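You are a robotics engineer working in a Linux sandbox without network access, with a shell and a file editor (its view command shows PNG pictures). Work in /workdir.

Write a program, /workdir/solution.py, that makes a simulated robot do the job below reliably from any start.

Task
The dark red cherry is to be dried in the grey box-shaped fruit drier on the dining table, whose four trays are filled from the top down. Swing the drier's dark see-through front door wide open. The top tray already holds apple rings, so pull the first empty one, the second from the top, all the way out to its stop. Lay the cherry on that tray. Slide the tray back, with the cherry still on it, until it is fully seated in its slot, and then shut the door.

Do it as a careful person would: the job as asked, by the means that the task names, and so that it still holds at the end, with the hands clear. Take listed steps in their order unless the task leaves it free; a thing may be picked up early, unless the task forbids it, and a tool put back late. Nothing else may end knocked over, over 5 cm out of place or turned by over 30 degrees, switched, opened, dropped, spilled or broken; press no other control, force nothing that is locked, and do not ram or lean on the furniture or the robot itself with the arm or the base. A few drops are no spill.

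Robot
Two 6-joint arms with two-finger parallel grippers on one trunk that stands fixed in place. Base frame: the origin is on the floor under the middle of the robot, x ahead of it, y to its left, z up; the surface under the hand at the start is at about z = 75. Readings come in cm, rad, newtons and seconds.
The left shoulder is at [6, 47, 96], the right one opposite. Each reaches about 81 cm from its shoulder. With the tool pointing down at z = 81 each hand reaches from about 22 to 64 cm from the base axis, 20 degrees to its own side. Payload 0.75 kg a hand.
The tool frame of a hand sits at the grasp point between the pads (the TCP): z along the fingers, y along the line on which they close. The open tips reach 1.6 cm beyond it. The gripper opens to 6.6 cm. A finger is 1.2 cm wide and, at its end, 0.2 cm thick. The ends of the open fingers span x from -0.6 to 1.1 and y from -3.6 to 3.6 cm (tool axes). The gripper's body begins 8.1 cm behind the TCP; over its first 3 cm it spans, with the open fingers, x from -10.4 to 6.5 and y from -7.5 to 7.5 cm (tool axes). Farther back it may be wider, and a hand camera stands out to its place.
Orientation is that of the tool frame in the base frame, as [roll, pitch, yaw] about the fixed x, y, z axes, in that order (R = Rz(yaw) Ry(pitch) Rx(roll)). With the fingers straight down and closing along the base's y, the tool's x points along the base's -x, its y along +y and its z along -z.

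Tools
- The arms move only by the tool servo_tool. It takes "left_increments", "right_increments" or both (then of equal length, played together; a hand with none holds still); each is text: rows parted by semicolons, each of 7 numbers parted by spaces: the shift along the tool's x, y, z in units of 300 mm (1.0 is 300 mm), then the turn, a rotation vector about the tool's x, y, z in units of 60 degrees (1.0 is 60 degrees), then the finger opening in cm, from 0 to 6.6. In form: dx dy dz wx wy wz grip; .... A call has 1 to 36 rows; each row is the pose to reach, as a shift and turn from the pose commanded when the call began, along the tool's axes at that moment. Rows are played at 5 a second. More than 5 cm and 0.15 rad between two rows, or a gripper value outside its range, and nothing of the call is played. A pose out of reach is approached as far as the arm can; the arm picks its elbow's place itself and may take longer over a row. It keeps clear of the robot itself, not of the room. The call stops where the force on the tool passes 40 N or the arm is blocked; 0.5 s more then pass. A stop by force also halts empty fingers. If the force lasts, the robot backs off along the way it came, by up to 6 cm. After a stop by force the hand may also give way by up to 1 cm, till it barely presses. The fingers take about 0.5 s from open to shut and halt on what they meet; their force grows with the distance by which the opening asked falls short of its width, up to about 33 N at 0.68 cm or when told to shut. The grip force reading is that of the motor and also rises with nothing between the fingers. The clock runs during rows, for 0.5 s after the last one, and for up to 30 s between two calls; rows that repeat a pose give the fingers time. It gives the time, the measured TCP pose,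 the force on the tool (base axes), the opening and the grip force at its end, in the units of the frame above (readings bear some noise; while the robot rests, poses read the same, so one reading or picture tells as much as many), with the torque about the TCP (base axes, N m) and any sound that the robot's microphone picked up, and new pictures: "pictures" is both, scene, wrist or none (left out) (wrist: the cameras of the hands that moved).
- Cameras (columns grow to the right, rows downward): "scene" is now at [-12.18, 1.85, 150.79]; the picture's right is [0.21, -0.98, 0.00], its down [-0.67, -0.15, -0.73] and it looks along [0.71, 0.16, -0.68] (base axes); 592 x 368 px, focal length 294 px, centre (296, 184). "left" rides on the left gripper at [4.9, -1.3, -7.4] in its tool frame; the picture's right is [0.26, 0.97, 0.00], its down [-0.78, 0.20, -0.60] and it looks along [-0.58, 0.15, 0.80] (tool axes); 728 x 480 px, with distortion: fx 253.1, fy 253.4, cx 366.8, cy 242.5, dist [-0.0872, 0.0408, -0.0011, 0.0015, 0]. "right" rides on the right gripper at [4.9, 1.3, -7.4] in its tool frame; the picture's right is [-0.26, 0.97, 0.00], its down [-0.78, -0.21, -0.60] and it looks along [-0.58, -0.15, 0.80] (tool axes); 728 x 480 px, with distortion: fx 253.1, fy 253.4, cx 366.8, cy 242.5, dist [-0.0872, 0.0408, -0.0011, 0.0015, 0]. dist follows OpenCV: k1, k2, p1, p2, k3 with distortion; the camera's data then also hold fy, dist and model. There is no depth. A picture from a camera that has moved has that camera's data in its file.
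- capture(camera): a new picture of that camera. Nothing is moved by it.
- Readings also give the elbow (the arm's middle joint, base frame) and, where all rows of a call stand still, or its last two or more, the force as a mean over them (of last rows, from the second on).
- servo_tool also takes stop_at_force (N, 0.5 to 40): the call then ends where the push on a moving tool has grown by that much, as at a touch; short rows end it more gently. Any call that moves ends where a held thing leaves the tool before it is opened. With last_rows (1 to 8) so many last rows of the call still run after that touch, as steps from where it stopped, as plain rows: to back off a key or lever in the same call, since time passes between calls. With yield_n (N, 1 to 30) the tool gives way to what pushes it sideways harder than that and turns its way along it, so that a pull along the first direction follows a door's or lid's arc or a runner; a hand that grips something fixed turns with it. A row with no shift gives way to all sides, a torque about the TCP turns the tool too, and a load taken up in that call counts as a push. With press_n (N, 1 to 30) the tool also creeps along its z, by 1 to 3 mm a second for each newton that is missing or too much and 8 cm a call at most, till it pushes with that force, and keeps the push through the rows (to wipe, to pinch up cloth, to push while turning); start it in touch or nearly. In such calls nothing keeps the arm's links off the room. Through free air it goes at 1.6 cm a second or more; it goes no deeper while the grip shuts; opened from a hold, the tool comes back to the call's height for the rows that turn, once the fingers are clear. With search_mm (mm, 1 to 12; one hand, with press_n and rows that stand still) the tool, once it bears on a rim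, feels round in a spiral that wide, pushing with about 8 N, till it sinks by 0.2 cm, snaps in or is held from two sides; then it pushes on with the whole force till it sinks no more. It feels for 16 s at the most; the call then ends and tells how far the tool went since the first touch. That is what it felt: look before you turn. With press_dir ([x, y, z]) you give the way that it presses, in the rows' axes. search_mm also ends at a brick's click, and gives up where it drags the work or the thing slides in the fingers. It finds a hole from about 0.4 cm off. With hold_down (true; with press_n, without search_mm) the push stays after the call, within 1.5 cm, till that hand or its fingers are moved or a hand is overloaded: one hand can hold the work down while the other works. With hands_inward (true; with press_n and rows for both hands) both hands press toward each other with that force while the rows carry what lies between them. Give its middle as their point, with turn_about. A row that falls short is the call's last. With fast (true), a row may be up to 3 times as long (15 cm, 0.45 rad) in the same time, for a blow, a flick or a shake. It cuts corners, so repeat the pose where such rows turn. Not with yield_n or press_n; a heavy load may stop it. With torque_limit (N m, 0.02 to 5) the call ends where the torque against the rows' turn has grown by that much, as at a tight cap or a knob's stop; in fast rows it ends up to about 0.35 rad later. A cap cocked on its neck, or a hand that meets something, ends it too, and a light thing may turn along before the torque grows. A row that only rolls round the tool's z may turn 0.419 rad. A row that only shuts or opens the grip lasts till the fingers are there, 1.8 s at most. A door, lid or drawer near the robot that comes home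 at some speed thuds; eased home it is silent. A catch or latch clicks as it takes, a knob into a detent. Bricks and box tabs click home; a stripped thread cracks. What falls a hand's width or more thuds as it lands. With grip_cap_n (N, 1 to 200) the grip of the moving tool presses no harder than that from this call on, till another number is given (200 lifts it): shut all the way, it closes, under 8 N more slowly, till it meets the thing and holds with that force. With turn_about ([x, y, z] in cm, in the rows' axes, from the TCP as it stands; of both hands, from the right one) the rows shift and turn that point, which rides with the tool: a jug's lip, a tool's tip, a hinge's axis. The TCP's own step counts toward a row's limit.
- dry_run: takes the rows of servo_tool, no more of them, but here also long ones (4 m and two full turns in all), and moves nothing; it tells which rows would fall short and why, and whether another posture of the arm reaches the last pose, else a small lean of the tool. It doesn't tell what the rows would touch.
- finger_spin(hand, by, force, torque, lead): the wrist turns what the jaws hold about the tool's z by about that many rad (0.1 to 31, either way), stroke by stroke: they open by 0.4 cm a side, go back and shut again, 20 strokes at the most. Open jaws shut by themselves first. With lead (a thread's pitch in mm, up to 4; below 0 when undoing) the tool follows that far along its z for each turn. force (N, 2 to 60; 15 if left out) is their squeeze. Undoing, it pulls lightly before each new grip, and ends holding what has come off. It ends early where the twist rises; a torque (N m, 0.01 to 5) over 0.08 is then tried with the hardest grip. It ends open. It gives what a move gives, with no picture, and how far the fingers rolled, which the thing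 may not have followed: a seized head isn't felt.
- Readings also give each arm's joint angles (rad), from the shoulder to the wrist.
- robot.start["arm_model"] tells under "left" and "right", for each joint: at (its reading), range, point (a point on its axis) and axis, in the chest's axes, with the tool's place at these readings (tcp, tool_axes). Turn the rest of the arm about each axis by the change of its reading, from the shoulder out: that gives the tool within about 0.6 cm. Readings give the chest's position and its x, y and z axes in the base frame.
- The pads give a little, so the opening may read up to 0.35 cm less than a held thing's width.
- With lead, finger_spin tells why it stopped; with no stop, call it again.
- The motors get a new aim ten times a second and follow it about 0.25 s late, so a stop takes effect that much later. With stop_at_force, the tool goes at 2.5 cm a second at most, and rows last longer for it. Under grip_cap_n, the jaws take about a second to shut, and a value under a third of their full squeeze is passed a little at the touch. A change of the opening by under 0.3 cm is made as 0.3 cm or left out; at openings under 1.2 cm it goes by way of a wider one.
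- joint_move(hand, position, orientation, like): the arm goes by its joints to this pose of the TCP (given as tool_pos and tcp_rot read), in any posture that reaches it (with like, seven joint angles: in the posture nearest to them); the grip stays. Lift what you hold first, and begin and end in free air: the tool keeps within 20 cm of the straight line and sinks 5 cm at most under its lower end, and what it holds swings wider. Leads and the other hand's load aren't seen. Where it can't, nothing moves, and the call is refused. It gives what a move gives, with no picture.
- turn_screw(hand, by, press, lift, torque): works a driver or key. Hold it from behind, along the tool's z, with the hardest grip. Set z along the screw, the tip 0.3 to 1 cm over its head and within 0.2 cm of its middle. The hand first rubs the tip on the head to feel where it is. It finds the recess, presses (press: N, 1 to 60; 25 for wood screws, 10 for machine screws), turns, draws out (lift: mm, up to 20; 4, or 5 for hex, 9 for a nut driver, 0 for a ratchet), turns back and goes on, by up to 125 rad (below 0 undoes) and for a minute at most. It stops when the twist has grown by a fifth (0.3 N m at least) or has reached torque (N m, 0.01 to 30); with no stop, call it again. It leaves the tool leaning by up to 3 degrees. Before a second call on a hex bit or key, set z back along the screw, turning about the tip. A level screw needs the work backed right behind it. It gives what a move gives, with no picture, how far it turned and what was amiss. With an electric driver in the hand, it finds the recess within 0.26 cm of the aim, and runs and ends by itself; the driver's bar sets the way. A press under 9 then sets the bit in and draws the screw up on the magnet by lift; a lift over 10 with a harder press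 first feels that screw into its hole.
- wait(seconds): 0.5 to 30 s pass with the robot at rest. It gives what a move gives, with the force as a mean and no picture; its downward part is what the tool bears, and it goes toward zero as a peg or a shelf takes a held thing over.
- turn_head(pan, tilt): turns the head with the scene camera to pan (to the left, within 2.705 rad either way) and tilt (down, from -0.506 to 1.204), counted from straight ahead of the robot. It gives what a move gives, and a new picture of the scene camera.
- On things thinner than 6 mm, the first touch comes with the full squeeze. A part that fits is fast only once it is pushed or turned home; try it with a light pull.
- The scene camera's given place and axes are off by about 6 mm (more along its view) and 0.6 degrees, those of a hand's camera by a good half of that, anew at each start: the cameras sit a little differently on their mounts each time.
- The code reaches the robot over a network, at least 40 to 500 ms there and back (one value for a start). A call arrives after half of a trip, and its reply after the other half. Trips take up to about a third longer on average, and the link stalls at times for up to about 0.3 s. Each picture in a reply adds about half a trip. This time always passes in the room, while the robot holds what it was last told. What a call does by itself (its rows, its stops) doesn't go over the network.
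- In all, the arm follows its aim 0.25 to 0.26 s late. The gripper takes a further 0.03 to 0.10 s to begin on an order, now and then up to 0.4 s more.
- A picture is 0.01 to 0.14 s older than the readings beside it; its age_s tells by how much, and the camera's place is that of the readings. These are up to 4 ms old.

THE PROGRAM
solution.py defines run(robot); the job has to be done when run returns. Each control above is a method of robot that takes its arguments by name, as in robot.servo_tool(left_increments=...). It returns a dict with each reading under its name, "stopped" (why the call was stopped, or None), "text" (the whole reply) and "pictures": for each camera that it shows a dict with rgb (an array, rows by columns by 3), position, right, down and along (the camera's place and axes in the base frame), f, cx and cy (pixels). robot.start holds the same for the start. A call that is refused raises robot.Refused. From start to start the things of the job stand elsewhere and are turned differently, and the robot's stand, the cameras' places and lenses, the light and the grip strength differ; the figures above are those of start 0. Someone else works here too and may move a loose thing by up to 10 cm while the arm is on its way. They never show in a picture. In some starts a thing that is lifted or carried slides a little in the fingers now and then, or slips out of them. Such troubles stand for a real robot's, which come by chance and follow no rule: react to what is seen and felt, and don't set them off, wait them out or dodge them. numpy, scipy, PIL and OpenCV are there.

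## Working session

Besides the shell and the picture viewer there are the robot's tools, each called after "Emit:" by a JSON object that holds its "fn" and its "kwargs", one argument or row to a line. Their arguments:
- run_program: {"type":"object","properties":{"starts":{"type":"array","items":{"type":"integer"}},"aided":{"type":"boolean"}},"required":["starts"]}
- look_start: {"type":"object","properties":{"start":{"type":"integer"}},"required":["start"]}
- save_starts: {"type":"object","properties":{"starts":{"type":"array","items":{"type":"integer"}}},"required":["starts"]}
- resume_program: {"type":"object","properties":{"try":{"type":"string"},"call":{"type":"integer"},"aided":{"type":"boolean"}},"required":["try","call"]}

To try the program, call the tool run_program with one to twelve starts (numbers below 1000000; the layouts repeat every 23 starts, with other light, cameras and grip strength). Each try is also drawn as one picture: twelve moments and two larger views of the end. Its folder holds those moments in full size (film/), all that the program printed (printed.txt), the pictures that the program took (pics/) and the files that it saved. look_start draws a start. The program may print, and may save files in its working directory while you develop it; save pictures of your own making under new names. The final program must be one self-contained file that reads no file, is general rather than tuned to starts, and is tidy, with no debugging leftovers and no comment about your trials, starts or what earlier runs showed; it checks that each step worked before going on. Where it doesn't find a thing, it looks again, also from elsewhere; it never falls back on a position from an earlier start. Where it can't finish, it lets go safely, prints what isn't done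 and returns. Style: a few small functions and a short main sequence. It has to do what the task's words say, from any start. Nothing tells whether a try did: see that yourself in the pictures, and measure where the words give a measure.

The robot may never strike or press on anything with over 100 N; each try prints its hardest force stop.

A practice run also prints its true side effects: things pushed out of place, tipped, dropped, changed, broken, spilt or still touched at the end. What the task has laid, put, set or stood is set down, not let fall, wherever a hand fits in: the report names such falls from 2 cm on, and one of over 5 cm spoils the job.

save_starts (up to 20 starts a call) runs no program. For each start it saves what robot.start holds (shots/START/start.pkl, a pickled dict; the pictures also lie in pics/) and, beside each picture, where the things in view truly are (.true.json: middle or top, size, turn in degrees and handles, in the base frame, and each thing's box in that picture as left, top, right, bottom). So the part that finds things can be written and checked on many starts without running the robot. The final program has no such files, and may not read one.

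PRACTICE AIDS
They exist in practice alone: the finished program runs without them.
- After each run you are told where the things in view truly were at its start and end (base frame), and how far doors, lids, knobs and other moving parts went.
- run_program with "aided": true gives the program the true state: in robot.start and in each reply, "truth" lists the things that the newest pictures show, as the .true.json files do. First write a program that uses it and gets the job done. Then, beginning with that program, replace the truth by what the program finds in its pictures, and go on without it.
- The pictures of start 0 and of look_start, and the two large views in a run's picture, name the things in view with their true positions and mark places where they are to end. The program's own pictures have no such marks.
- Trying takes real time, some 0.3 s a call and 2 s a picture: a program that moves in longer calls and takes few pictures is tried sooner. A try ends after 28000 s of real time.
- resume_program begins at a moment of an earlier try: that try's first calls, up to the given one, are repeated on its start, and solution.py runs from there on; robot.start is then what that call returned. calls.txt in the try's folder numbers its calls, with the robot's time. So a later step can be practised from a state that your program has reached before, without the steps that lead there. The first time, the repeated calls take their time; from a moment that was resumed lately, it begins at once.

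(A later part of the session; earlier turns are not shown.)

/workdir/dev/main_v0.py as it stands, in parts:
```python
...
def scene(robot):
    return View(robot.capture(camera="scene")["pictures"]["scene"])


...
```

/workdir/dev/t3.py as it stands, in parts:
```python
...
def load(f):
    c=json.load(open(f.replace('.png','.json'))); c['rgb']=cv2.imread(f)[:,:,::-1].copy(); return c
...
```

```bash
cd /workdir; cat dev/main.py
```

```text
"""Put the cherry on the second tray of the fruit drier, then close tray and door.

The right hand works the door's handle and carries the cherry; the left hand swings the
door through its wide part and works the tray. Lengths are in cm, named angles in degrees.
"""
from contextlib import suppress

import cv2
import numpy as np
from scipy.ndimage import grey_opening, label, map_coordinates
from scipy.spatial.transform import Rotation

# The drier in its own frame: x into it from the middle of its front, y to the left, z up
# from the floor.
TABLE, SILL, TOP, HALF, DEPTH = 75.0, 81.3, 101.1, 14.9, 30.0
HANDLE = (26.9, 2.4, 91.5)          # along the door from its hinge, out from it, height
HALFWAY, WIDE = 55.0, 106.0
BAR_X, BAR_HALF, BAR_DEPTH, BAR_HEIGHT = 1.9, 13.5, 0.8, 1.36
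BAR_Z = (96.4, 92.0, 87.6, 83.2)
TRAY_GRIP = np.array([BAR_X, 3.0, BAR_Z[1] + 0.35])
MESH_Z, TRAVEL = 91.3, 18.0
ON_TABLE = (-33, -2.5), (-40, 25), TABLE            # level areas: x range, y range, height
ON_TRAY = (-16, -1), (-12, 12), MESH_Z
CHERRY_R = 1.05

# The gripper in its tool frame, and where its open fingers are in the right hand's picture.
OPEN, TIP = 6.6, 1.6
NEST = np.array([0.4, 0.0, 0.85])
HULL = np.array([(x, side * y, z) for side in (-1, 1) for x, y, z in (
    (-2.5, 7.5, -8.1), (2.5, 7.5, -8.1), (6.5, 2.5, -7.4), (-10.4, 2.5, -10.5))])
FINGERS = ([(440, 155), (728, 145), (728, 480), (600, 480), (520, 365), (440, 195)],
           [(290, 193), (303, 225), (280, 400), (262, 460), (235, 480), (0, 480), (0, 295),
            (120, 280)])
UP = np.array([0.0, 0.0, 1.0])


class Failed(Exception):
    """A step could not be done."""


# ---------------------------------------------------------------- geometry

def turn(vector):
    return Rotation.from_rotvec(vector).as_matrix()


def turn_of(matrix):
    return Rotation.from_matrix(matrix).as_rotvec()


def unit(v):
    return v / (np.linalg.norm(v, axis=-1, keepdims=True) + 1e-9)


def pointing(heading, dip, roll=0.0):
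    """Tool axes for fingers that point so; without roll they close along a level line."""
    return Rotation.from_euler("ZYZ", [heading, 90 + dip, roll], degrees=True).as_matrix()


def on_door(angle, along, out, z):
    a = np.radians(angle)
    return np.stack([0.1 - along * np.sin(a) - out * np.cos(a),
                     HALF - along * np.cos(a) + out * np.sin(a), z + 0 * a], -1)


class Frame:
    """Where the drier stands in the base frame."""

    def __init__(self, origin, yaw):
        self.origin, self.yaw = np.array(origin, float), yaw
        self.axes = turn(UP * np.radians(yaw))

    def base(self, points):
        return np.asarray(points, float) @ self.axes.T + self.origin

    def local(self, points):
        return (points - self.origin) @ self.axes

    def shifted(self, by):
        return Frame(self.origin + by, self.yaw)


# ---------------------------------------------------------------- arms

class Arm:
    """One arm. It allows for the lag by which friction keeps each joint behind its aim."""

    def __init__(self, robot, side):
        self.robot, self.side = robot, side
        model, chest = robot.start["arm_model"][side], np.array(robot.start["chest position"])
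        self.zero, self.limits = np.array(model["at"]), np.array(model["range"])
        self.joints, self.axes = np.array(model["point"]) + chest, np.array(model["axis"])
        self.tool = np.array(model["tcp"]) + chest, turn(turn_of(np.array(model["tool_axes"]).T))
        self.read(robot.start)
        self.aim, self.grip, self.clicked = self.at_rest(), OPEN, False
        self.drier = None               # the drier's frame as this arm's readings have it

    def read(self, reply):
        self.pos = np.array(reply[self.side + "_tool_pos"])
        self.rot = Rotation.from_euler("xyz", reply[self.side + "_tcp_rot"]).as_matrix()
        self.gap = reply[self.side + "_finger_gap"]
        self.upthrust = reply[self.side + "_ft_force"][2]
        self.q = self.solve(self.pos, self.rot, reply[self.side + "_joint angles"])[0]

    def chain(self, q):
        """Tool place and axes, and the joints' points and axes, at these joint angles."""
        rot, shift, points, axes = np.eye(3), np.zeros(3), [], []
        for point, axis, step in zip(self.joints, self.axes,
                                     turn(self.axes * (q - self.zero)[:, None])):
            points.append(rot @ point + shift)
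            axes.append(rot @ axis)
            rot = rot @ step
            shift = points[-1] - rot @ point
        return rot @ self.tool[0] + shift, rot @ self.tool[1], np.array(points), np.array(axes)

    def solve(self, pos, rot, q):
        """Joint angles near q for a pose, and by how much they miss it."""
        q = np.array(q, float)
        for _ in range(40):
            at, facing, points, axes = self.chain(q)
            miss = np.r_[pos - at, 20 * turn_of(rot @ facing.T)]
            if np.linalg.norm(miss) < 0.005:
                break
            jac = np.r_[np.cross(axes, at - points).T, 20 * axes.T]
            step = jac.T @ np.linalg.solve(jac @ jac.T + np.eye(6), miss)
            q = np.clip(q + step * min(1, 0.3 / np.abs(step).max()), *self.limits.T)
        return q, np.linalg.norm(miss)

    def reaches(self, pos, rot):
        return np.linalg.norm(pos - 20 * rot[:, 2] - self.joints[1]) < 55

    def heading(self, pos):
        return np.degrees(np.arctan2(*(pos - self.joints[1])[1::-1]))

    def lags(self, q):
        """Each joint's lag after turning down and up; lifting lags by the weight's lever."""
        at, _, points, axes = self.chain(q)
        upper, fore = (0.5 * (at + points[5]) - points[[1, 3]]) @ np.cross(axes[1], UP)
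        return (np.array([-0.003, -0.0009 * upper, 0, -0.00057 * fore, -0.007, -0.004, -0.004]),
                np.array([0.0034, -0.0014, 0, 0.0016, 0.003, 0.0066, 0.0047]))

    def at_rest(self):
        """The aim that the robot takes up by itself where it has stopped."""
        return self.q + np.mean(self.lags(self.q), axis=0)

    def plan(self, poses, step):
        """Joint aims and lags, one pair a row, that take the tool straight from pose to pose.

        Where a joint turns back, the tool waits while the aim crosses over to the other lag.
        """
        q, turned_at, rows = self.q, self.q, []
        lag = np.clip(self.aim - q, *self.lags(q))
        for (p0, r0), (p1, r1) in zip([(self.pos, self.rot)] + poses, poses):
            swing = turn_of(r0.T @ r1)
            count = int(max(np.linalg.norm(p1 - p0) / step, np.linalg.norm(swing) / 0.07)) + 1
            for part in np.arange(1, count + 1) / count:
                last, q = q, self.solve(p0 + (p1 - p0) * part, r0 @ turn(swing * part), q)[0]
                low, high = self.lags(q)
                moved = np.abs(q - turned_at) > 0.002
                wanted = np.where(moved, np.where(q > turned_at, high, low), lag)
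                turned_at = np.where(moved, q, turned_at)
                while np.abs(wanted - lag).max() > 0.006:
                    lag = lag + np.clip(wanted - lag, -0.021, 0.021)
                    rows.append((last + lag, lag))
                lag = wanted
                rows.append((q + lag, lag))
        return np.array(rows + rows[-1:])

    def play(self, aims, **options):
        """Send joint aims as rows; false if the robot stopped on the way."""
        p0, r0 = self.chain(self.aim)[:2]
        rows = [np.r_[(p - p0) @ r0 / 30, turn_of(r0.T @ r) / np.radians(60), self.grip]
                for p, r, _, _ in map(self.chain, aims)]
        text = "; ".join(" ".join(f"{v:.5f}" for v in row) for row in rows)
        reply = self.robot.servo_tool(**{self.side + "_increments": text}, **options)
        self.read(reply)
        self.clicked |= "click" in reply["text"]
        self.aim = self.at_rest() if reply["stopped"] else aims[-1]
        return not reply["stopped"]

    def follow(self, poses, step=2.0, free=False):
        """Go through the poses at step cm a row. In free air the lags tell the true aim."""
        rows = self.plan(poses, step)
        for part in np.array_split(rows, (len(rows) + 35) // 36):
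            if not self.play(part[:, 0]):
                return False
            if free:
                self.aim = self.q + part[-1, 1]
        note("err", self.pos - poses[-1][0])
        return True

    def go(self, pos, rot=None, step=2.0, grip=None):
        """Go straight to a pose through free air; after a stop by friction, go on while it gains."""
        self.grip = self.grip if grip is None else grip
        goal = [(pos, self.rot if rot is None else rot)]
        for attempt in range(6):
            before = self.pos
            if self.follow(goal, step, True):
                return
            if attempt and np.linalg.norm(self.pos - before) < 1:
                break
        raise Failed(f"the {self.side} arm was blocked")

    def press(self, way, limit, lag):
        """Creep along a way until a catch clicks or the hand is held back by lag cm."""
        start, rot = self.pos, self.rot
        for far in np.arange(0.4, limit, 0.4):
            if not self.follow([(start + far * way, rot)], step=0.2):
                return
            if self.clicked or far - (self.pos - start) @ way > lag:
                return

    def pinch(self, pos, rot, grip, widths):
        """Move in along the fingers by stages and shut them; true if a part so wide is held."""
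        for back, step in ((8, 2), (4.5, 1), (2, 1), (0, 0.7)):
            self.go(pos - back * rot[:, 2], rot, step, grip)
            if back < 8 and np.linalg.norm(pos - back * rot[:, 2] - self.pos) > 1.2:
                return False
        self.fingers(0)
        return widths[0] < self.gap < widths[1]

    def withdraw(self, grip):
        """Stop pressing, let go and move out along the fingers, slowly at first."""
        self.follow([(self.pos, self.rot)])
        self.fingers(grip)
        start, rot = self.pos, self.rot
        for back, step in ((2.5, 0.5), (8, 2)):
            self.go(start - back * rot[:, 2], rot, step)

    def fingers(self, grip, cap=200):
        """Open or shut the fingers and wait until they are at rest."""
        self.grip = grip
        for _ in range(5):
            before = self.gap
            self.play([self.aim] * 2, grip_cap_n=cap)
            if abs(self.gap - grip) < 0.2 or abs(self.gap - before) < 0.08:
                break

    def look(self):
        return View(self.robot.capture(camera=self.side)["pictures"][self.side], self.side)

    def park(self):
        side = 1 if self.side == "left" else -1
        self.go(np.array([29, 40 * side, 111.0]), pointing(0, 85), grip=OPEN)


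# ---------------------------------------------------------------- pictures

class View:
    """A picture with its camera."""

    def __init__(self, picture, hand=None):
        self.pos = np.array(picture["position"], float)
        self.axes = turn(turn_of([picture[k] for k in ("right", "down", "along")]))
        self.focal = np.array([picture["f"], picture.get("fy", picture["f"])])
        self.centre = np.array([picture["cx"], picture["cy"]]) - 0.5
        self.dist = picture.get("dist", np.zeros(5))
        self.rgb = picture["rgb"].astype(np.float32)
        self.grey = self.rgb.mean(2)
        self.free = np.pad(np.ones(np.array(self.grey.shape) - 6, np.uint8), 3)
        if hand:
            cv2.fillPoly(self.free, [np.array(outline) for outline in FINGERS], 0)
            self.free = self.free[:, ::-1] if hand == "left" else self.free

    def pixels(self, points):
        seen = (points - self.pos) @ self.axes.T
        x, y = (np.clip(seen[..., k] / np.maximum(seen[..., 2], 1e-3), -3, 3) for k in (0, 1))
        k1, k2, p1, p2, k3 = self.dist
        r = x * x + y * y
        gain = 1 + r * (k1 + r * (k2 + r * k3))
        bent = [x * gain + 2 * p1 * x * y + p2 * (r + 2 * x * x),
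                y * gain + 2 * p2 * x * y + p1 * (r + 2 * y * y)]
        return np.stack(bent, -1) * self.focal + self.centre

    def across(self, points, tangents):
        """Pixels of edge points, and the way across each edge toward its brighter side."""
        uv = self.pixels(points)
        along = unit(self.pixels(points + 0.2 * tangents) - uv)
        return uv, along[..., ::-1] * (-1, 1)

    def slopes(self, blur):
        smooth = cv2.GaussianBlur(np.log(self.grey + 20), (0, 0), blur)
        return np.dstack([cv2.Sobel(smooth, -1, 1, 0), cv2.Sobel(smooth, -1, 0, 1)]) * blur / 3.2

    def match(self, points, tangents, slopes):
        """How well the picture's edges agree with these."""
        uv, normal = self.across(points, tangents)
        steep = np.clip((lookup(slopes, uv) * normal).sum(-1), -0.3, 0.6)
        return (steep * lookup(self.free, uv)).mean(-1)

    def snap(self, points, tangents, reach):
        """The picture's edge within reach pixels of each edge point, and whether there is one."""
        uv, normal = self.across(points, tangents)
        steps = np.arange(-reach - 1, reach + 1.01, 0.5)
        line = smooth_lookup(cv2.GaussianBlur(self.grey, (0, 0), 1.0),
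                             uv[:, None] + normal[:, None] * steps[:, None])
        rise, steps = line[:, 4:] - line[:, :-4], steps[2:-2]
        best = (rise * np.exp(-0.5 * (steps / reach) ** 2)).argmax(1)
        edge, each = uv + normal * steps[best, None], np.arange(len(uv))
        clear = rise[each, best] > 3 + 0.06 * line[each, best + 2]
        return edge, normal, clear & (lookup(self.free, edge) > 0) & (abs(steps[best]) < reach)


def lookup(image, uv):
    column, row = np.moveaxis(np.rint(uv).astype(int), -1, 0)
    return image[np.clip(row, 0, image.shape[0] - 1), np.clip(column, 0, image.shape[1] - 1)]


def smooth_lookup(image, uv):
    return map_coordinates(image, [uv[..., 1], uv[..., 0]], order=1, mode="nearest")


def scenes(robot):
    """Pictures of the head camera, each from another pose of the head."""
    for pan, tilt in ((0.0, 0.72), (0.3, 0.65), (-0.3, 0.8)):
        yield View(robot.turn_head(pan=pan, tilt=tilt)["pictures"]["scene"])


def outline(*chains):
    """Points and tangents along chains of corners, each walked with the brighter side on the right."""
    points, tangents = [], []
    for corners in map(np.array, chains):
        for a, b in zip(corners, corners[1:]):
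            count = max(2, int(np.linalg.norm(b - a)))
            points += [a + (b - a) * part for part in np.linspace(0.07, 0.93, count)]
            tangents += [unit(b - a)] * count
    return np.array(points), np.array(tangents)


def door_outline(angle):
    return outline([on_door(angle, along, 0, z) for along, z in
                    ((0, SILL), (2 * HALF, SILL), (2 * HALF, TOP), (0, TOP), (0, SILL))])


def drier_outline():
    lid = outline([(0, HALF, TOP), (DEPTH, HALF, TOP)], [(DEPTH, -HALF, TOP), (0, -HALF, TOP)])
    return tuple(np.r_[a, b] for a, b in zip(door_outline(0), lid))


def bars_outline(eye_z, heights=BAR_Z):
< truncated lines 342-440 >
...cond_bar = first_run(outs, (second > white) & (outs > top_bar - 2))
        note("tray_out", [top_bar, second_bar], white, second.max())
        if top_bar < 3.5 and second_bar < TRAVEL + 4:
            return second_bar - top_bar
    raise Failed("the tray was not found")


def brightness(view, drier, outs, z):
    """The brightness where a bar would be that stands out so far, with thin wires left out."""
    points = grid(np.arange(-11, 11.1, 0.5), BAR_X - outs, [z + 0.4])[:, [1, 0, 2]]
    grey = smooth_lookup(view.grey, view.pixels(drier.base(points))).reshape(len(outs), -1)
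    return grey_opening(np.percentile(grey, 35, axis=1), 9)


def first_run(values, flags):
    """The middle of the first run of flagged values; infinite if there is none."""
    runs, count = label(flags)
    return values[runs == 1].mean() if count else np.inf


def crimson(view):
    red, green, blue = np.moveaxis(cv2.GaussianBlur(view.rgb, (0, 0), 0.7), -1, 0)
    return (red - 2 * green + blue) / (red + 25)


def rings(view, centres, radius, count):
    """Pixels on a circle round each centre, square to the line of sight."""
    ray = unit(centres - view.pos)
    side = unit(np.cross(ray, UP))
    a = np.linspace(0, 2 * np.pi, count, endpoint=False)[:, None]
    return view.pixels(centres[..., None, :] + radius * (
        side[..., None, :] * np.cos(a) + np.cross(ray, side)[..., None, :] * np.sin(a)))


def spot_cherry(view, places):
    """That one of the places where the picture shows a crimson ball of the cherry's size, or None."""
    tint = np.pad(crimson(view)[1:-1, 1:-1], 1)
    inside = np.sort(smooth_lookup(tint, rings(view, places, 0.65, 10)))
    around = np.sort(smooth_lookup(tint, rings(view, places, 1.75, 16)))
    scores = inside[:, :7].mean(1) - np.maximum(around[:, -5:].mean(1), 0)
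    note("spot", places[scores.argmax()], scores.max())
    if scores.max() < 0.15:
        return None
    near = np.linalg.norm(places - places[scores.argmax()], axis=1) < 1.5
    return places[near & (scores > 0.8 * scores.max())].mean(0)


def measure_cherry(view, centre):
    """The cherry's centre from its outline in a close picture, or None if that isn't round."""
    tint, radii = crimson(view), np.arange(0.4, 1.8, 0.02)
    for _ in range(3):
        spokes = np.stack([rings(view, centre, r, 36) for r in radii], 1)
        lines = smooth_lookup(tint, spokes)
        ground, skin = np.median(lines[:, -10:]), np.percentile(lines[:, :15], 70)
        red = lines > ground + 0.35 * (skin - ground)
        rim = spokes[np.arange(36), len(radii) - 1 - red[:, ::-1].argmax(1)]
        for _ in range(4):
            misses = (rings(view, centre + 1e-3 * np.eye(4, 3, -1), CHERRY_R, 36) - rim)
            misses = (misses * unit(spokes[:, -1] - spokes[:, 0])).sum(-1)
            miss, jac = misses[0], (misses[1:] - misses[0]) / 1e-3
            weighed = jac / (1 + (miss / max(1.0, 1.5 * np.median(abs(miss)))) ** 2) ** 2
            centre = centre - np.clip(np.linalg.solve(weighed @ jac.T + np.eye(3), weighed @ miss), -1, 1)
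    note("measure", centre, np.sort(abs(miss))[[18, 24, 32]])
    return centre if np.mean(abs(miss) < 2.5) > 0.6 else None


# ---------------------------------------------------------------- door

def arc(start, end):
    return np.linspace(start, end, int(abs(end - start) / 4) + 2)[1:]


def locate(arm, drier, edges, target, rot):
    """Look at a part of the drier from several places before it until two sights agree."""
    frames = []
    for offset in ((-18, 0, 3), (-15, 2, 3), (-17, 4, 5), (-16, -2, 1), (-21, -2, 4)):
        arm.go(drier.base(np.add(target, offset)), rot, grip=OPEN)
        frame = sight(arm, drier, edges)
        if frame:
            if any(np.linalg.norm(frame.origin - other.origin) < 1 for other in frames):
                return frame
            frames.append(frame)
    raise Failed(f"the {arm.side} hand's camera did not find the drier")


def pull_handle(arm, drier, start, end):
    rot, handle = drier.axes @ pointing(10, 30), on_door(start, *HANDLE)
    arm.go(drier.base(handle + (-14, -12, 12)), rot)
    arm.drier = locate(arm, drier, door_outline(start), handle, rot)
    if arm.pinch(arm.drier.base(handle), rot, 3.4, (0.15, 1.1)):
        arm.follow([(arm.drier.base(on_door(a, *HANDLE)), rot) for a in arc(start, end)], step=1)
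    note("handle", arm.drier.local(arm.pos) - on_door(end, *HANDLE))
    arm.withdraw(2.5)
    arm.go(arm.pos + (0, -12, 8), rot)
    arm.park()


def beside_edge(arm, drier, angle):
    """The pose with the fingertips just under the door's top edge, as upright as the arm can."""
    pos = drier.base(on_door(angle, 23, 0, TOP - 2.2))
    lean = turn(UP * np.radians(arm.heading(pos))) @ (0, -1, 0)
    for tilt in np.radians(np.arange(0, 40, 1.0)):
        rot = turn(lean * tilt) @ drier.axes @ pointing(90 - angle, 90)
        if arm.reaches(pos + 3 * UP, rot):
            break
    return pos, rot


def sweep_door(arm, drier, start, end):
    """Dip the shut fingers behind the door's top edge and push it along."""
    way = np.sign(end - start)
    path = [beside_edge(arm, drier, a) for a in arc(start - 18 * way, end - 5 * way)]
    arm.go(path[0][0] + 7 * UP, path[0][1], grip=0)
    arm.follow(path, step=1)
    arm.go(arm.pos + 7 * UP)
    arm.park()


def push_door(arm, drier, start, lag):
    """Push the door with the fingertips, above its handle, till it clicks or holds the hand back."""
    rot = drier.axes @ pointing(20, 20)
    path = [(arm.drier.base(on_door(a, 26, 0, TOP - 2.5)) - TIP * rot[:, 2], rot)
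            for a in arc(start + 16, 4)]
    arm.go(path[0][0] - 8 * rot[:, 2] + 3 * UP, rot, grip=0)
    arm.go(*path[0])
    arm.clicked = False
    if arm.follow(path, step=1):
        arm.press(drier.axes[:, 0], 4.5, lag)
    arm.go(arm.pos - 10 * rot[:, 2], rot, step=1)
    arm.park()


def open_door(left, right, drier):
    goal = WIDE
    for _ in range(6):
        angle = door_angle(left.robot, drier)
        if angle > WIDE - 4:
            return
        if angle < HALFWAY - 10:
            pull_handle(right, drier, angle if angle > 5 else 0, HALFWAY)
        else:
            goal += WIDE - angle if angle > WIDE - 12 else 0
            sweep_door(left, drier, angle, goal)
    raise Failed("the door did not open")


def shut_door(left, right, drier):
    pushes = 0
    for _ in range(7):
        angle = door_angle(left.robot, drier)
        if angle < 5 and pushes and (right.clicked or pushes > 2):
            return
        if angle > HALFWAY - 8:
            sweep_door(left, drier, angle, HALFWAY - 20)
        else:
            pushes += 1
            push_door(right, drier, max(angle, 0), 0.5 + 0.3 * min(pushes, 3))
    raise Failed("the door did not shut")


# ---------------------------------------------------------------- tray

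def slide_tray(arm, drier, start, end):
    """Pinch the tray's front bar and slide it; true if it was felt to meet its stop."""
    above, rot = drier.base((-24, 3, 109)), drier.axes @ pointing(-15, 20, 90)
    arm.go(above, rot)
    if not arm.drier:
        arm.drier = locate(arm, drier, bars_outline(96), TRAY_GRIP, rot)
    first, last = (arm.drier.base(TRAY_GRIP - (out, 0, 0)) for out in (start, end))
    done = arm.pinch(first, rot, 3.5, (1.0, 2.0))
    if done:
        way, stop = drier.axes[:, 0] * (-1 if end else 1), arm.pos + last - first
        arm.drier = arm.drier.shifted((stop - last) * UP)
        if abs(end - start) > 2:
            arm.follow([(stop - 1.5 * way, rot)], step=0.7)
        arm.follow([(stop + (0.7 if end else 0.25) * way, rot)], step=0.3)
        done = arm.gap > 1.0 and (stop - arm.pos) @ way < 0.6
        note("tray", (arm.pos - stop) @ way, arm.gap)
    arm.withdraw(3.5)
    arm.go(above, rot)
    arm.park()
    return done


def move_tray(arm, drier, goal):
    """Slide the tray to a stop until it is both felt and seen to be there."""
    felt = False
    for attempt in range(5):
        out = tray_out(arm.robot, drier)
        is_out = out > TRAVEL - 2
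        if felt and (is_out if goal else out < 0.3 + 0.2 * attempt):
            return
        start = TRAVEL if is_out else 0 if goal and out < 1 else max(out, 0)
        felt = slide_tray(arm, drier, start, goal)
    raise Failed("the tray did not slide to its stop")


# ---------------------------------------------------------------- cherry

def reaching(arm, drier, cherry):
    """The steepest tool axes for the cherry's place that keep the gripper off drier and door."""
    for dip in range(78, 43, -2):
        rot = pointing(arm.heading(cherry) - 20, dip)
        pos = cherry - rot @ NEST
        x, y, z = drier.local(pos + HULL @ rot.T).T
        if arm.reaches(pos, rot) and all((x < -2) & (y < HALF - 1) | (z > TOP + 3)):
            break
    return rot


def places_on(drier, area):
    """Where the cherry's centre may be on a level area."""
    xs, ys, z = area
    return drier.base(grid(np.arange(*xs, 0.25), np.arange(*ys, 0.25), [z + 1]))


def glance(robot, drier, area):
    """The cherry's place on the area as the head sees it, or None."""
    spots = (spot_cherry(view, places_on(drier, area)) for view in scenes(robot))
    return next((spot for spot in spots if spot is not None), None)


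def search(arm, drier, area):
    """The cherry's place on the area, or None: the head looks, then the hand from above."""
    cherry = glance(arm.robot, drier, area)
    if cherry is None:
        for post in drier.base([(-28, -18, 104), (-28, -4, 100), (-16, -16, 104)]):
            arm.go(post, reaching(arm, drier, post), grip=OPEN)
            cherry = spot_cherry(arm.look(), places_on(drier, area))
            if cherry is not None:
                break
        arm.park()
    return cherry


def watch_cherry(arm, cherry):
    """The cherry's place in the arm's readings, from its camera; None if it isn't seen."""
    view = arm.look()
    sweep = np.arange(-13, 13, 0.3)
    spot = spot_cherry(view, cherry + grid(sweep, sweep, [0]))
    return None if spot is None else measure_cherry(view, spot)


def close_in(arm, drier, cherry):
    """Bring the fingers round the cherry, looking at each stage; true once it is between them."""
    for slack in (0.5, 0.6, 0.7, 0.8, 0.8):
        rot = reaching(arm, drier, cherry)
        for back, grip in ((9, OPEN), (3, 4.0), (0, 4.0)):
            expected, in_air = cherry, arm.upthrust
            arm.go(expected - rot @ (NEST + (0, 0, back)), rot, 1.0, grip)
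            cherry = watch_cherry(arm, expected)
            if cherry is None:
                if back:
                    return False
                cherry = expected           # the fingers shade it
            note("cherry", back, np.linalg.norm(cherry - expected), (cherry - arm.pos) @ arm.rot - NEST, arm.upthrust - in_air)
            if np.linalg.norm(cherry - expected) > (3 if back == 9 else 1):
                break
        on_table = arm.upthrust > in_air + 5
        off = (cherry - arm.pos) @ arm.rot - NEST
        if all(abs(off) < (slack, slack, slack + 0.4 * on_table)):
            if on_table:                    # fingertips that bear on it would not shut
                arm.go(arm.pos + 0.15 * UP)
            return True
        arm.go(arm.pos - (9 - back) * rot[:, 2], rot)
    return False


def holding(arm):
    return arm.grip == 0 and arm.gap > 1


def waiting(arm, drier, height):
    """The pose that keeps the cherry so high over the table, aside from the tray's way."""
    place = drier.base((-23, -18, TABLE + 1 + height))
    rot = pointing(arm.heading(place) - 20, 62)
    return place - rot @ NEST, rot


def pick_cherry(arm, drier):
    for _ in range(5):
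        cherry = search(arm, drier, ON_TABLE)
        if cherry is None:
            raise Failed("the cherry was not found")
        rot = reaching(arm, drier, cherry)
        arm.go(cherry - 22 * rot[:, 2], rot, grip=OPEN)
        if close_in(arm, drier, cherry):
            arm.fingers(3.0)
            arm.fingers(0, cap=4)
            if 1.55 < arm.gap < 2.5:
                arm.go(arm.pos + 3 * UP, step=1)
                arm.go(*waiting(arm, drier, 3), step=1)
                if holding(arm):
                    return
        arm.fingers(4.0)
        arm.go(arm.pos - 15 * arm.rot[:, 2])
        arm.park()
    raise Failed("the cherry could not be picked up")


def lay_cherry(arm, drier):
    """Lay the cherry on the tray; true if it is seen there afterwards."""
    for place in arm.drier.base(np.linspace((-8, -2, MESH_Z + 1), (-11.5, -7.5, MESH_Z + 1), 5)):
        rot = reaching(arm, drier, place)
        if -rot[2, 2] > np.sin(np.radians(49)):
            break
    down = place - rot @ NEST
    for pos, step in ((np.r_[arm.pos[:2], down[2] + 3], 1.5), (down + 3 * UP, 1.5),
                      (down + 1.2 * UP, 0.5), (down - 0.1 * UP, 0.5)):
        if holding(arm):
            arm.go(pos, rot, step)
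    arm.fingers(3.5, cap=4)
    arm.withdraw(4.5)
    arm.park()
    return search(arm, drier, ON_TRAY) is not None


def load_tray(left, right, drier):
    """The cherry is taken up first, as the tray may come to cover it."""
    for _ in range(4):
        pick_cherry(right, drier)
        move_tray(left, drier, TRAVEL)
        if lay_cherry(right, drier):
            return
        move_tray(left, drier, 0)
    raise Failed("the cherry did not stay on the tray")


def stow_tray(left, right, drier):
    """Slide the tray home, and load it anew if the cherry turns up on the table instead."""
    for _ in range(3):
        move_tray(left, drier, 0)
        if glance(left.robot, drier, ON_TABLE) is None:
            return
        load_tray(left, right, drier)
    raise Failed("the cherry did not stay on the tray")


def let_go(left, right, drier):
    """Set the cherry down if it is still held, and bring both hands clear."""
    for arm in (left, right):
        with suppress(Failed, arm.robot.Refused):
            if arm is right and holding(arm):
                for height in (max(3, arm.pos[2] - TABLE - 1), 0):
                    arm.go(*waiting(arm, drier, height), step=1)
            arm.withdraw(max(arm.gap, 3.5))
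            arm.park()


def run(robot):
    left, right, drier = Arm(robot, "left"), Arm(robot, "right"), None
    steps = [("open the door", lambda: open_door(left, right, drier)),
             ("lay the cherry on the pulled-out tray", lambda: load_tray(left, right, drier)),
             ("slide the tray back", lambda: stow_tray(left, right, drier)),
             ("shut the door", lambda: shut_door(left, right, drier))]
    try:
        left.park()
        right.park()
        drier = find_drier(robot)
        while steps:
            steps[0][1]()
            steps.pop(0)
        print("Done: the cherry is on the second tray, and tray and door are shut.")
    except (Failed, robot.Refused) as reason:
        print(f"Not done: {', '.join(name for name, _ in steps)}; {reason}.")
        let_go(left, right, drier)
```

```bash
cd /workdir; ls; ls dev; cat dev/build.sh; cat dev/ed.py; cat dev/lg.sh; cat dev/spy.py
```

```text
__pycache__
dev
pics
runs
shots
solution.py
start0
a.png
b.png
base0.py
build.sh
e1.py
ed.py
fing.py
fs.py
id.py
id2.py
k1.py
k2.py
k3.py
lg.sh
m0.png
m1.png
m2.png
m3.png
main.py
main_v0.py
main_v1.py
main_v2.py
mont.py
ov.py
rs.py
rs1.py
sim.py
spy.py
summ.py
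t1.py
t2.py
t3.py
t4.py
t5.py
t6.py
t7.py
t8.py
vis0.py
x1.py
x2.py
xdrop.py
zs.py
cd /workdir; cat dev/main.py dev/spy.py $1 > solution.py; python3 -m py_compile solution.py
s=open('/workdir/dev/main.py').read()
def rep(a,b):
    global s
    assert s.count(a)==1,(s.count(a),a)
    s=s.replace(a,b)
def between(a,b,new):
    global s
    i=s.index(a); j=s.index(b,i) if b else len(s)
    s=s[:i]+new+s[j:]
def save(): open('/workdir/dev/main.py','w').write(s)
# lg.sh run from to
sed -e 's/ q=\[.*\]//' -e 's/fruit drier //' -e 's/np.float64//g' -e 's/  */ /g' -e 's/<open_door//;s/<shut_door//;s/<move_tray//;s/<pick_cherry//;s/swing_by_//;s/<load_tray//' /workdir/runs/$1/log.txt | awk -v a=${2:-0} -v b=${3:-999} '/^\[/{n=substr($1,2)+0; on=(n>=a&&n<=b); if(on) printf "\n%s",substr($0,1,230); next} on{printf " |%s",substr($0,1,110)}'; echo


# ================================================================ development only
import sys as _sys, pickle as _pickle, time as _time
np.set_printoptions(precision=2, suppress=True, linewidth=200)
_LOG, _TXT = open("log.txt", "w"), open("text.txt", "w")


def note(*a):
    print("    #", *[round(float(v), 2) if isinstance(v, (float, np.floating)) else v for v in a], file=_LOG, flush=True)


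class Spy:
    def __init__(s, robot):
        s.r, s.start, s.Refused, s.n, s.old = robot, robot.start, robot.Refused, 0, {}

    def __getattr__(s, name):
        def call(**kw):
            f, names = _sys._getframe(1), []
            while f and f.f_code.co_name != "run":
                if f.f_code.co_name[0] != "<":
                    names.append(f.f_code.co_name)
                f = f.f_back
            r = getattr(s.r, name)(**kw)
            s.n += 1
            line = f"[{s.n}] {'<'.join(n for n in names if n not in ('play','follow','go','scenes'))} t={r.get('time')}"
            for side in ("left", "right"):
                if side + "_increments" in kw:
                    line += (f" {side[0].upper()} n={kw[side + '_increments'].count(';') + 1} p={np.array(r[side + '_tool_pos'])} F={np.array(r[side + '_ft_force'])}"
                             f" gap={r[side + '_finger_gap']} gf={r[side + '_grasp_force']} q={np.array(r[side + '_joint angles'])[[0,1,3,4,5,6]]}")
            if r.get("stopped"):
                line += f" STOP {r['stopped']}"
            extra = [l for l in r.get("text", "").split("\n") if any(w in l.lower() for w in ("sound", "hear", "click", "thud", "short", "slid", "slip"))]
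            print(s.n, r.get("text"), file=_TXT, flush=True)
            print(line, *extra, file=_LOG, flush=True)
            for t in r.get("truth") or []:
                if t["name"] == "cherry" or "moves" in t and ("door" in t["name"] or "upper" in t["name"]):
                    v = (t["now"], t.get("pivot", t.get("handles"))) if "now" in t else t["centre"]
                    if s.old.get(t["name"]) != v:
                        print("        T", t["name"], v, file=_LOG, flush=True)
                    s.old[t["name"]] = v
            return r
        return call


_run = run


def run(robot):
    t = _time.process_time()
    _run(Spy(robot))
    note("cpu", _time.process_time() - t)
```

```bash
cd /workdir; sed -n 338,445p dev/main.py
```

```text
def bars_outline(eye_z, heights=BAR_Z):
    chains = []
    for z in heights:
        top, bottom = z + BAR_HEIGHT / 2, z - BAR_HEIGHT / 2
        back = BAR_X + BAR_DEPTH * (eye_z > top)
        chains += [[(back, BAR_HALF, top), (back, -BAR_HALF, top)],
                   [(BAR_X, -BAR_HALF, top), (BAR_X, -BAR_HALF, bottom),
                    (BAR_X, BAR_HALF, bottom), (BAR_X, BAR_HALF, top)]]
    return outline(*chains)


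def displaced(edges, change, about):
    """Edges turned about a point by change[:3] and shifted by change[3:]; changes may be many."""
    rot = turn(change[..., :3]).swapaxes(-1, -2)
    return (edges[0] - about) @ rot + about + change[..., None, 3:], edges[1] @ rot


def refine(view, edges, change, about, spread):
    """Fit a displacement to the picture's edges; also gives the share of points that agree."""
    for reach in (8, 6, 4, 3, 3):
        edge, normal, found = view.snap(*displaced(edges, change, about), reach)
        for _ in range(3):
            trials = change + 1e-4 * np.eye(7, 6, -1)
            misses = ((view.pixels(displaced(edges, trials, about)[0]) - edge) * normal).sum(-1)
            miss, jac = misses[0], (misses[1:] - misses[0]) / 1e-4
            weighed = jac * found / (4 + (6 * miss / reach) ** 2)
            change = change - np.linalg.solve(weighed @ jac.T + np.diag(spread ** -2.0),
                                              weighed @ miss + change / spread ** 2)
    return change, np.mean(found & (np.abs(miss) < 1.5))


def fit(view, edges, guesses, about, spread, blur):
    """The best fit that starts from one of the most promising guesses."""
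    slopes, sparse = view.slopes(blur), (edges[0][::2], edges[1][::2])
    scores = np.concatenate([view.match(*displaced(sparse, part, about), slopes)
                             for part in np.array_split(guesses, len(guesses) // 1000 + 1)])
    fits = []
    for _ in range(4):
        guess = guesses[scores.argmax()]
        fits.append(refine(view, edges, guess, about, np.array(spread, float)))
        scores[np.linalg.norm((guesses - guess) * [40, 40, 40, 1, 1, 1], axis=1) < 2.5] = -1
    return max(fits, key=lambda result: result[1])


def grid(*ranges):
    return np.stack(np.meshgrid(*ranges), -1).reshape(-1, len(ranges)).astype(float)


def find_drier(robot):
    """The drier's frame, from the head camera."""
    guesses = grid([0], [0], np.radians(np.arange(-30, 31, 5)),
                   np.arange(40, 76, 1.0), np.arange(-25, 31, 1.0), [0])
    for view in scenes(robot):
        change, share = fit(view, drier_outline(), guesses, np.zeros(3),
                            [1e-4, 1e-4, 0.5, 100, 100, 1e-2], blur=2)
        note("drier", change, share)
        if share > 0.55:
            return Frame(change[3:], np.degrees(change[2]))
    raise Failed("the drier was not found")


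def sight(arm, drier, edges):
    """The drier's frame in this arm's own readings, from its camera; None if it isn't seen."""
    view = arm.look()
    edges = drier.base(edges[0]), edges[1] @ drier.axes.T
    sweep = np.radians(np.arange(-12.5, 12.6, 1.25))
    guesses = grid(sweep, sweep, np.radians(np.arange(-8, 8.1, 2)), [0], [0], np.arange(-3, 4, 1.5))
    guesses = (guesses.reshape(-1, 3) @ view.axes).reshape(-1, 6)
    change, share = fit(view, edges, guesses, view.pos, [0.08] * 3 + [2.0] * 3, blur=4)
    in_view = lookup(view.free, view.pixels(displaced(edges, change, view.pos)[0])).mean()
    truly = view.pos + (arm.pos - view.pos - change[3:]) @ turn(change[:3])
    note("sight", arm.side, np.degrees(change[:3]), arm.pos - truly, share, in_view)
    if share < max(0.25, 0.7 * in_view) or np.linalg.norm(arm.pos - truly) > 6:
        return None
    return drier.shifted(arm.pos - truly)


def door_angle(robot, drier):
    """How far the door stands open."""
    angles = np.arange(-2, 114, 0.5)
    points, tangents = map(np.array, zip(*map(door_outline, angles)))
    normals = on_door(angles, 0, 1, 0) - on_door(angles, 0, 0, 0)
    for view in scenes(robot):
        facing = np.sign(normals @ (drier.local(view.pos) - on_door(0, 0, 0, 0)))
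        scores = view.match(drier.base(points), tangents @ drier.axes.T * facing[:, None, None],
                            view.slopes(1.2))
        note("door", angles[scores.argmax()], scores.max())
        if scores.max() > 0.2:
            return angles[scores.argmax()]
    raise Failed("the door was not found")


def tray_out(robot, drier):
    """How far the second tray stands out: its white front bar measured from the top tray's."""
    outs = np.arange(-3, TRAVEL + 5, 0.1)
    for view in scenes(robot):
        top, second = (brightness(view, drier, outs, z) for z in BAR_Z[:2])
        white = 0.75 * top[(outs > -0.5) & (outs < 3.5)].max()
        top_bar = first_run(outs, (top > white) & (outs > -1.5))
        second_bar = first_run(outs, (second > white) & (outs > top_bar - 2))
        note("tray_out", [top_bar, second_bar], white, second.max())
        if top_bar < 3.5 and second_bar < TRAVEL + 4:
            return second_bar - top_bar
    raise Failed("the tray was not found")
```

```bash
cd /workdir; ls runs | tail -30; sh dev/lg.sh 022_start118 0 30
```

```text
016_start22
016_start7
017_start100
017_start101
017_start102
017_start103
017_start104
017_start105
017_start106
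017_start107
017_start108
017_start109
018_start0
018_start101
018_start106
018_start110
018_start19
018_start4
019_start111
019_start112
019_start113
020_start112
020_start114
020_start115
020_start116
021_start112
022_start10
022_start117
022_start118
022_start5

[1] park t=3.9 L n=16 p=[ 28.93 39.85 110.69] F=[11. -5.7 6.4] gap=6.6 gf=0.0 | T door (0.2, [63.1, 22.9, 85.0]) | T cherry [36.7, -10.8, 76.0] | # err [-0.07 -0.15 -0.31]
[2] park t=8.4 R n=19 p=[ 28.99 -39.84 110.84] F=[11.2 4.9 6.9] gap=6.6 gf=0.0 | # err [-0.01 0.16 -0.16]
[3] find_drier t=9.7 | # drier [ 0. 0. -0.02 62.3 9.25 0. ] 0.76
[4] door_angle t=11.6 | # door -2.0 0.57
[5] pull_handle t=16.2 R n=19 p=[ 45.44 -14.27 103.52] F=[ -8.2 -13.6 -1. ] gap=6.6 gf=0.0 | # err [-0.05 0.12 0.02]
[6] locate<pull_handle t=19.1 R n=11 p=[42.03 -2.6 94.43] F=[ -6.1 -18.3 1.2] gap=6.6 gf=0.0 | # err [ 0.28 -0.3 -0.07]
[7] look<sight<locate<pull_handle t=None | # sight right [-3.18 -1.32 -0.01] [ 2.28 -1.5 0.27] 0.74 0.76
[8] locate<pull_handle t=21.1 R n=4 p=[44.75 -0.26 94.41] F=[-10.8 -18.4 0.9] gap=6.6 gf=0.1 | # err [-0.04 0.11 -0.09]
[9] look<sight<locate<pull_handle t=None | # sight right [-3.24 -0.97 -0.07] [ 2.27 -1.51 0.28] 0.68 0.73
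[10] pinch<pull_handle t=23.7 R n=7 p=[55.11 -5.25 95.85] F=[-13.4 -14.4 0.7] gap=3.4 gf=0.0 | # err [-0.06 0.01 0.07]
[11] pinch<pull_handle t=25.4 R n=5 p=[58.16 -4.77 94.07] F=[-16.9 -17.6 2.5] gap=3.4 gf=0.1 | # err [-0. 0.02 0.04]
[12] pinch<pull_handle t=26.9 R n=4 p=[60.32 -4.53 92.85] F=[-18. -18.2 2.4] gap=3.4 gf=0.0 | # err [ 0.02 -0.07 0.07]
[13] pinch<pull_handle t=28.4 R n=4 p=[62.05 -4.17 91.66] F=[-20.1 -19. 3.1] gap=3.4 gf=0.1 | T door (0.0, [63.1, 22.9, 85.0]) | # err [ 0.04 0.03 -0.12]
[14] fingers<pinch<pull_handle t=29.8 R n=2 p=[62.35 -4.5 91.6 ] F=[-24.1 -25. 4.7] gap=0.44 gf=32.9
[15] fingers<pinch<pull_handle t=30.9 R n=2 p=[62.35 -4.5 91.59] F=[-23.6 -24. 4.5] gap=0.44 gf=33.3
[16] pull_handle t=32.6 R n=19 p=[61.8 -4.46 91.65] F=[-16.6 -14.8 0.3] gap=0.43 gf=33.0 STOP stopped in row 5 (right hand): the force on the tool passed its limit at 40 N (the readings are from after the stop); the commanded pose | T door (1.1, [63.1, 22.9, 85.0]) | # handle [ 20.8 -13.7 -0.13]
[17] withdraw<pull_handle t=33.7 R n=2 p=[61.82 -4.46 91.65] F=[-15.7 -14.5 -0.2] gap=0.43 gf=33.5 | # err [0.02 0. 0. ]
[18] fingers<withdraw<pull_handle t=35.0 R n=2 p=[61.95 -4.6 91.68] F=[-13.1 -13.2 1.3] gap=2.53 gf=0.0 | T door (0.0, [63.1, 22.9, 85.0])
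[19] withdraw<pull_handle t=37.5 R n=9 p=[60.06 -5.17 92.36] F=[19.6 19.1 -6. ] gap=2.53 gf=0.1 | # err [ 0.26 -0.27 -0.56]
[20] withdraw<pull_handle t=38.9 R n=4 p=[55.05 -5.53 95.73] F=[16.1 17.7 -3.8] gap=2.53 gf=0.2 | # err [-0.02 0.03 0.09]
[21] pull_handle t=42.2 R n=12 p=[ 55.06 -17.48 103.76] F=[13.4 13.6 -0.9] gap=2.53 gf=0.0 | # err [0.01 0.05 0.03]
[22] park<pull_handle t=47.1 R n=21 p=[ 29.04 -40.04 110.91] F=[ 2.5 1.4 -7.8] gap=6.6 gf=0.1 | # err [ 0.04 -0.04 -0.09]
[23] door_angle t=48.3 | # door -2.0 0.57
[24] pull_handle t=53.1 R n=19 p=[ 45.61 -14.5 103.81] F=[ -6.9 -10.5 0.4] gap=6.6 gf=0.1 | # err [ 0.12 -0.11 0.31]
[25] locate<pull_handle t=56.0 R n=11 p=[41.7 -2.37 94.05] F=[ -5.5 -18.4 1.3] gap=6.6 gf=0.0 | # err [-0.05 -0.07 -0.45]
[26] look<sight<locate<pull_handle t=None | # sight right [-3.27 -1.37 0.03] [ 2.31 -1.52 0.3 ] 0.73 0.77
[27] locate<pull_handle t=58.0 R n=4 p=[44.92 -0.33 94.54] F=[-10. -18.8 0.9] gap=6.6 gf=0.0 | # err [0.13 0.04 0.04]
[28] look<sight<locate<pull_handle t=None | # sight right [-3.25 -1.09 -0.05] [ 2.28 -1.5 0.24] 0.72 0.74
[29] pinch<pull_handle t=60.6 R n=7 p=[55.22 -5.26 95.82] F=[-15.3 -15.2 1.1] gap=3.4 gf=0.0 | # err [ 0.04 -0.01 0.08]
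[30] pinch<pull_handle t=62.3 R n=5 p=[58.14 -4.81 93.94] F=[-17. -16.4 0.9] gap=3.4 gf=0.1 | # err [-0.04 -0.02 -0.05]
```

```bash
cd /workdir; sed -n 1,2p dev/x2.py | cut -c1-200; sed -n '4,$p' dev/x2.py | cut -c1-200; grep -n "^\[1[3-6]\]" runs/022_start118/log.txt; grep -A12 "^16 " runs/022_start118/text.txt | cut -c1-600; python3 - <<'E'
import json,glob
f=sorted(glob.glob('/workdir/shots/3/pics/*scene.true.json'))
print(f)
for t in json.load(open(f[0])) if isinstance(json.load(open(f[0])),list) else json.load(open(f[0])).get('things',[]):
    print(t)
E
```

```text
def run(robot):
    note(list(robot.start))
    robot.start.setdefault("arm_model",MODEL)
    robot = Spy(robot)
    arm = Arm(robot, "right"); arm.grip=0
    lo,hi=arm.lags(arm.q); arm.aim=arm.q+np.array([lo[0],hi[1],0,lo[3],hi[4],0,0])
    d=Frame([53.44,9.42,0.01],-0.2); rot=d.axes@pointing(10,30)
    rows=arm.plan([(d.base(on_door(a,*HANDLE)),rot) for a in arc(49.5,-2)],1)
    for part in np.array_split(rows,len(rows)//2):
        arm.play(part[:,0]); note(arm.pos-arm.chain(part[-1,0]-part[-1,1])[0], part[-1,1]*100, (arm.aim-arm.q)*100)
27:[13] pinch<pull_handle<open_door t=28.4 R n=4 p=[62.05 -4.17 91.66] F=[-20.1 -19.    3.1] gap=3.4 gf=0.1 q=[ 0.8   0.9   0.96 -1.07  0.63  1.34]
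30:[14] fingers<pinch<pull_handle<open_door t=29.8 R n=2 p=[62.35 -4.5  91.6 ] F=[-24.1 -25.    4.7] gap=0.44 gf=32.9 q=[ 0.79  0.9   0.95 -1.06  0.64  1.32]
31:[15] fingers<pinch<pull_handle<open_door t=30.9 R n=2 p=[62.35 -4.5  91.59] F=[-23.6 -24.    4.5] gap=0.44 gf=33.3 q=[ 0.79  0.9   0.95 -1.06  0.64  1.32]
32:[16] pull_handle<open_door t=32.6 R n=19 p=[61.8  -4.46 91.65] F=[-16.6 -14.8   0.3] gap=0.43 gf=33.0 q=[ 0.81  0.89  0.98 -1.1   0.64  1.34] STOP stopped in row 5 (right hand): the force on the tool passed its limit at 40 N (the readings are from after the stop); the commanded pose is now the measured one
16 time: 32.6
left_tool_pos: [28.73, 39.98, 110.7]
left_tcp_rot: [3.136, 0.072, 3.138]
left_ft_force: [-0.9, 2.5, -2.1]
left_ft_torque: [-0.21, -0.24, -0.08]
left_finger_gap: 6.6
left_grasp_force: 0.1
left_joint angles: [0.323, -0.433, 0.0, 1.84, -0.026, 1.669, 0.316]
left_elbow: [-0.81, 49.31, 125.69]
right_tool_pos: [61.8, -4.46, 91.65]
right_tcp_rot: [-3.096, 1.051, -2.948]
right_ft_force: [-16.6, -14.8, 0.3]
right_ft_torque: [-0.25, -0.06, -0.26]
['/workdir/shots/3/pics/000_scene.true.json']
{'name': 'fruit drier door', 'centre': [63.3, 7.8, 91.2], 'handles': [[60.7, -4.0, 91.5]], 'moves': 'turns', 'axis': [0.0, 0.0, -1.0], 'pivot': [63.1, 22.9, 85.0], 'now': 0.2, 'shut_open': [0.0, 110.0], 'box': [233, 123, 295, 164]}
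{'name': 'cherry', 'centre': [36.7, -10.8, 76.0], 'size': [2.2, 2.2, 2.0], 'yaw': -55.0, 'tilt': 0, 'foot_top_z': [75.0, 77.0]}
{'name': 'raclette cheese slice', 'centre': [52.0, -18.0, 77.7], 'size': [6.0, 7.0, 0.6], 'yaw': -48.0, 'tilt': 0, 'foot_top_z': [77.4, 78.0], 'box': [313, 175, 334, 191]}
{'name': 'raclette cheese slice', 'centre': [52.0, -18.0, 77.1], 'size': [6.0, 7.0, 0.6], 'yaw': -62.0, 'tilt': 0, 'foot_top_z': [76.8, 77.4]}
{'name': 'raclette cheese slice', 'centre': [52.0, -18.0, 76.5], 'size': [6.0, 7.0, 0.6], 'yaw': -76.0, 'tilt': 0, 'foot_top_z': [76.2, 76.8]}
{'name': 'raclette cheese slice', 'centre': [52.0, -18.0, 75.9], 'size': [6.0, 7.0, 0.6], 'yaw': -90.0, 'tilt': 0, 'foot_top_z': [75.6, 76.2]}
{'name': 'cheese plate', 'centre': [52.0, -18.0, 75.9], 'size': [22.0, 22.0, 1.8], 'yaw': -90.0, 'tilt': 0, 'foot_top_z': [75.0, 76.8], 'box': [298, 167, 348, 205]}
```

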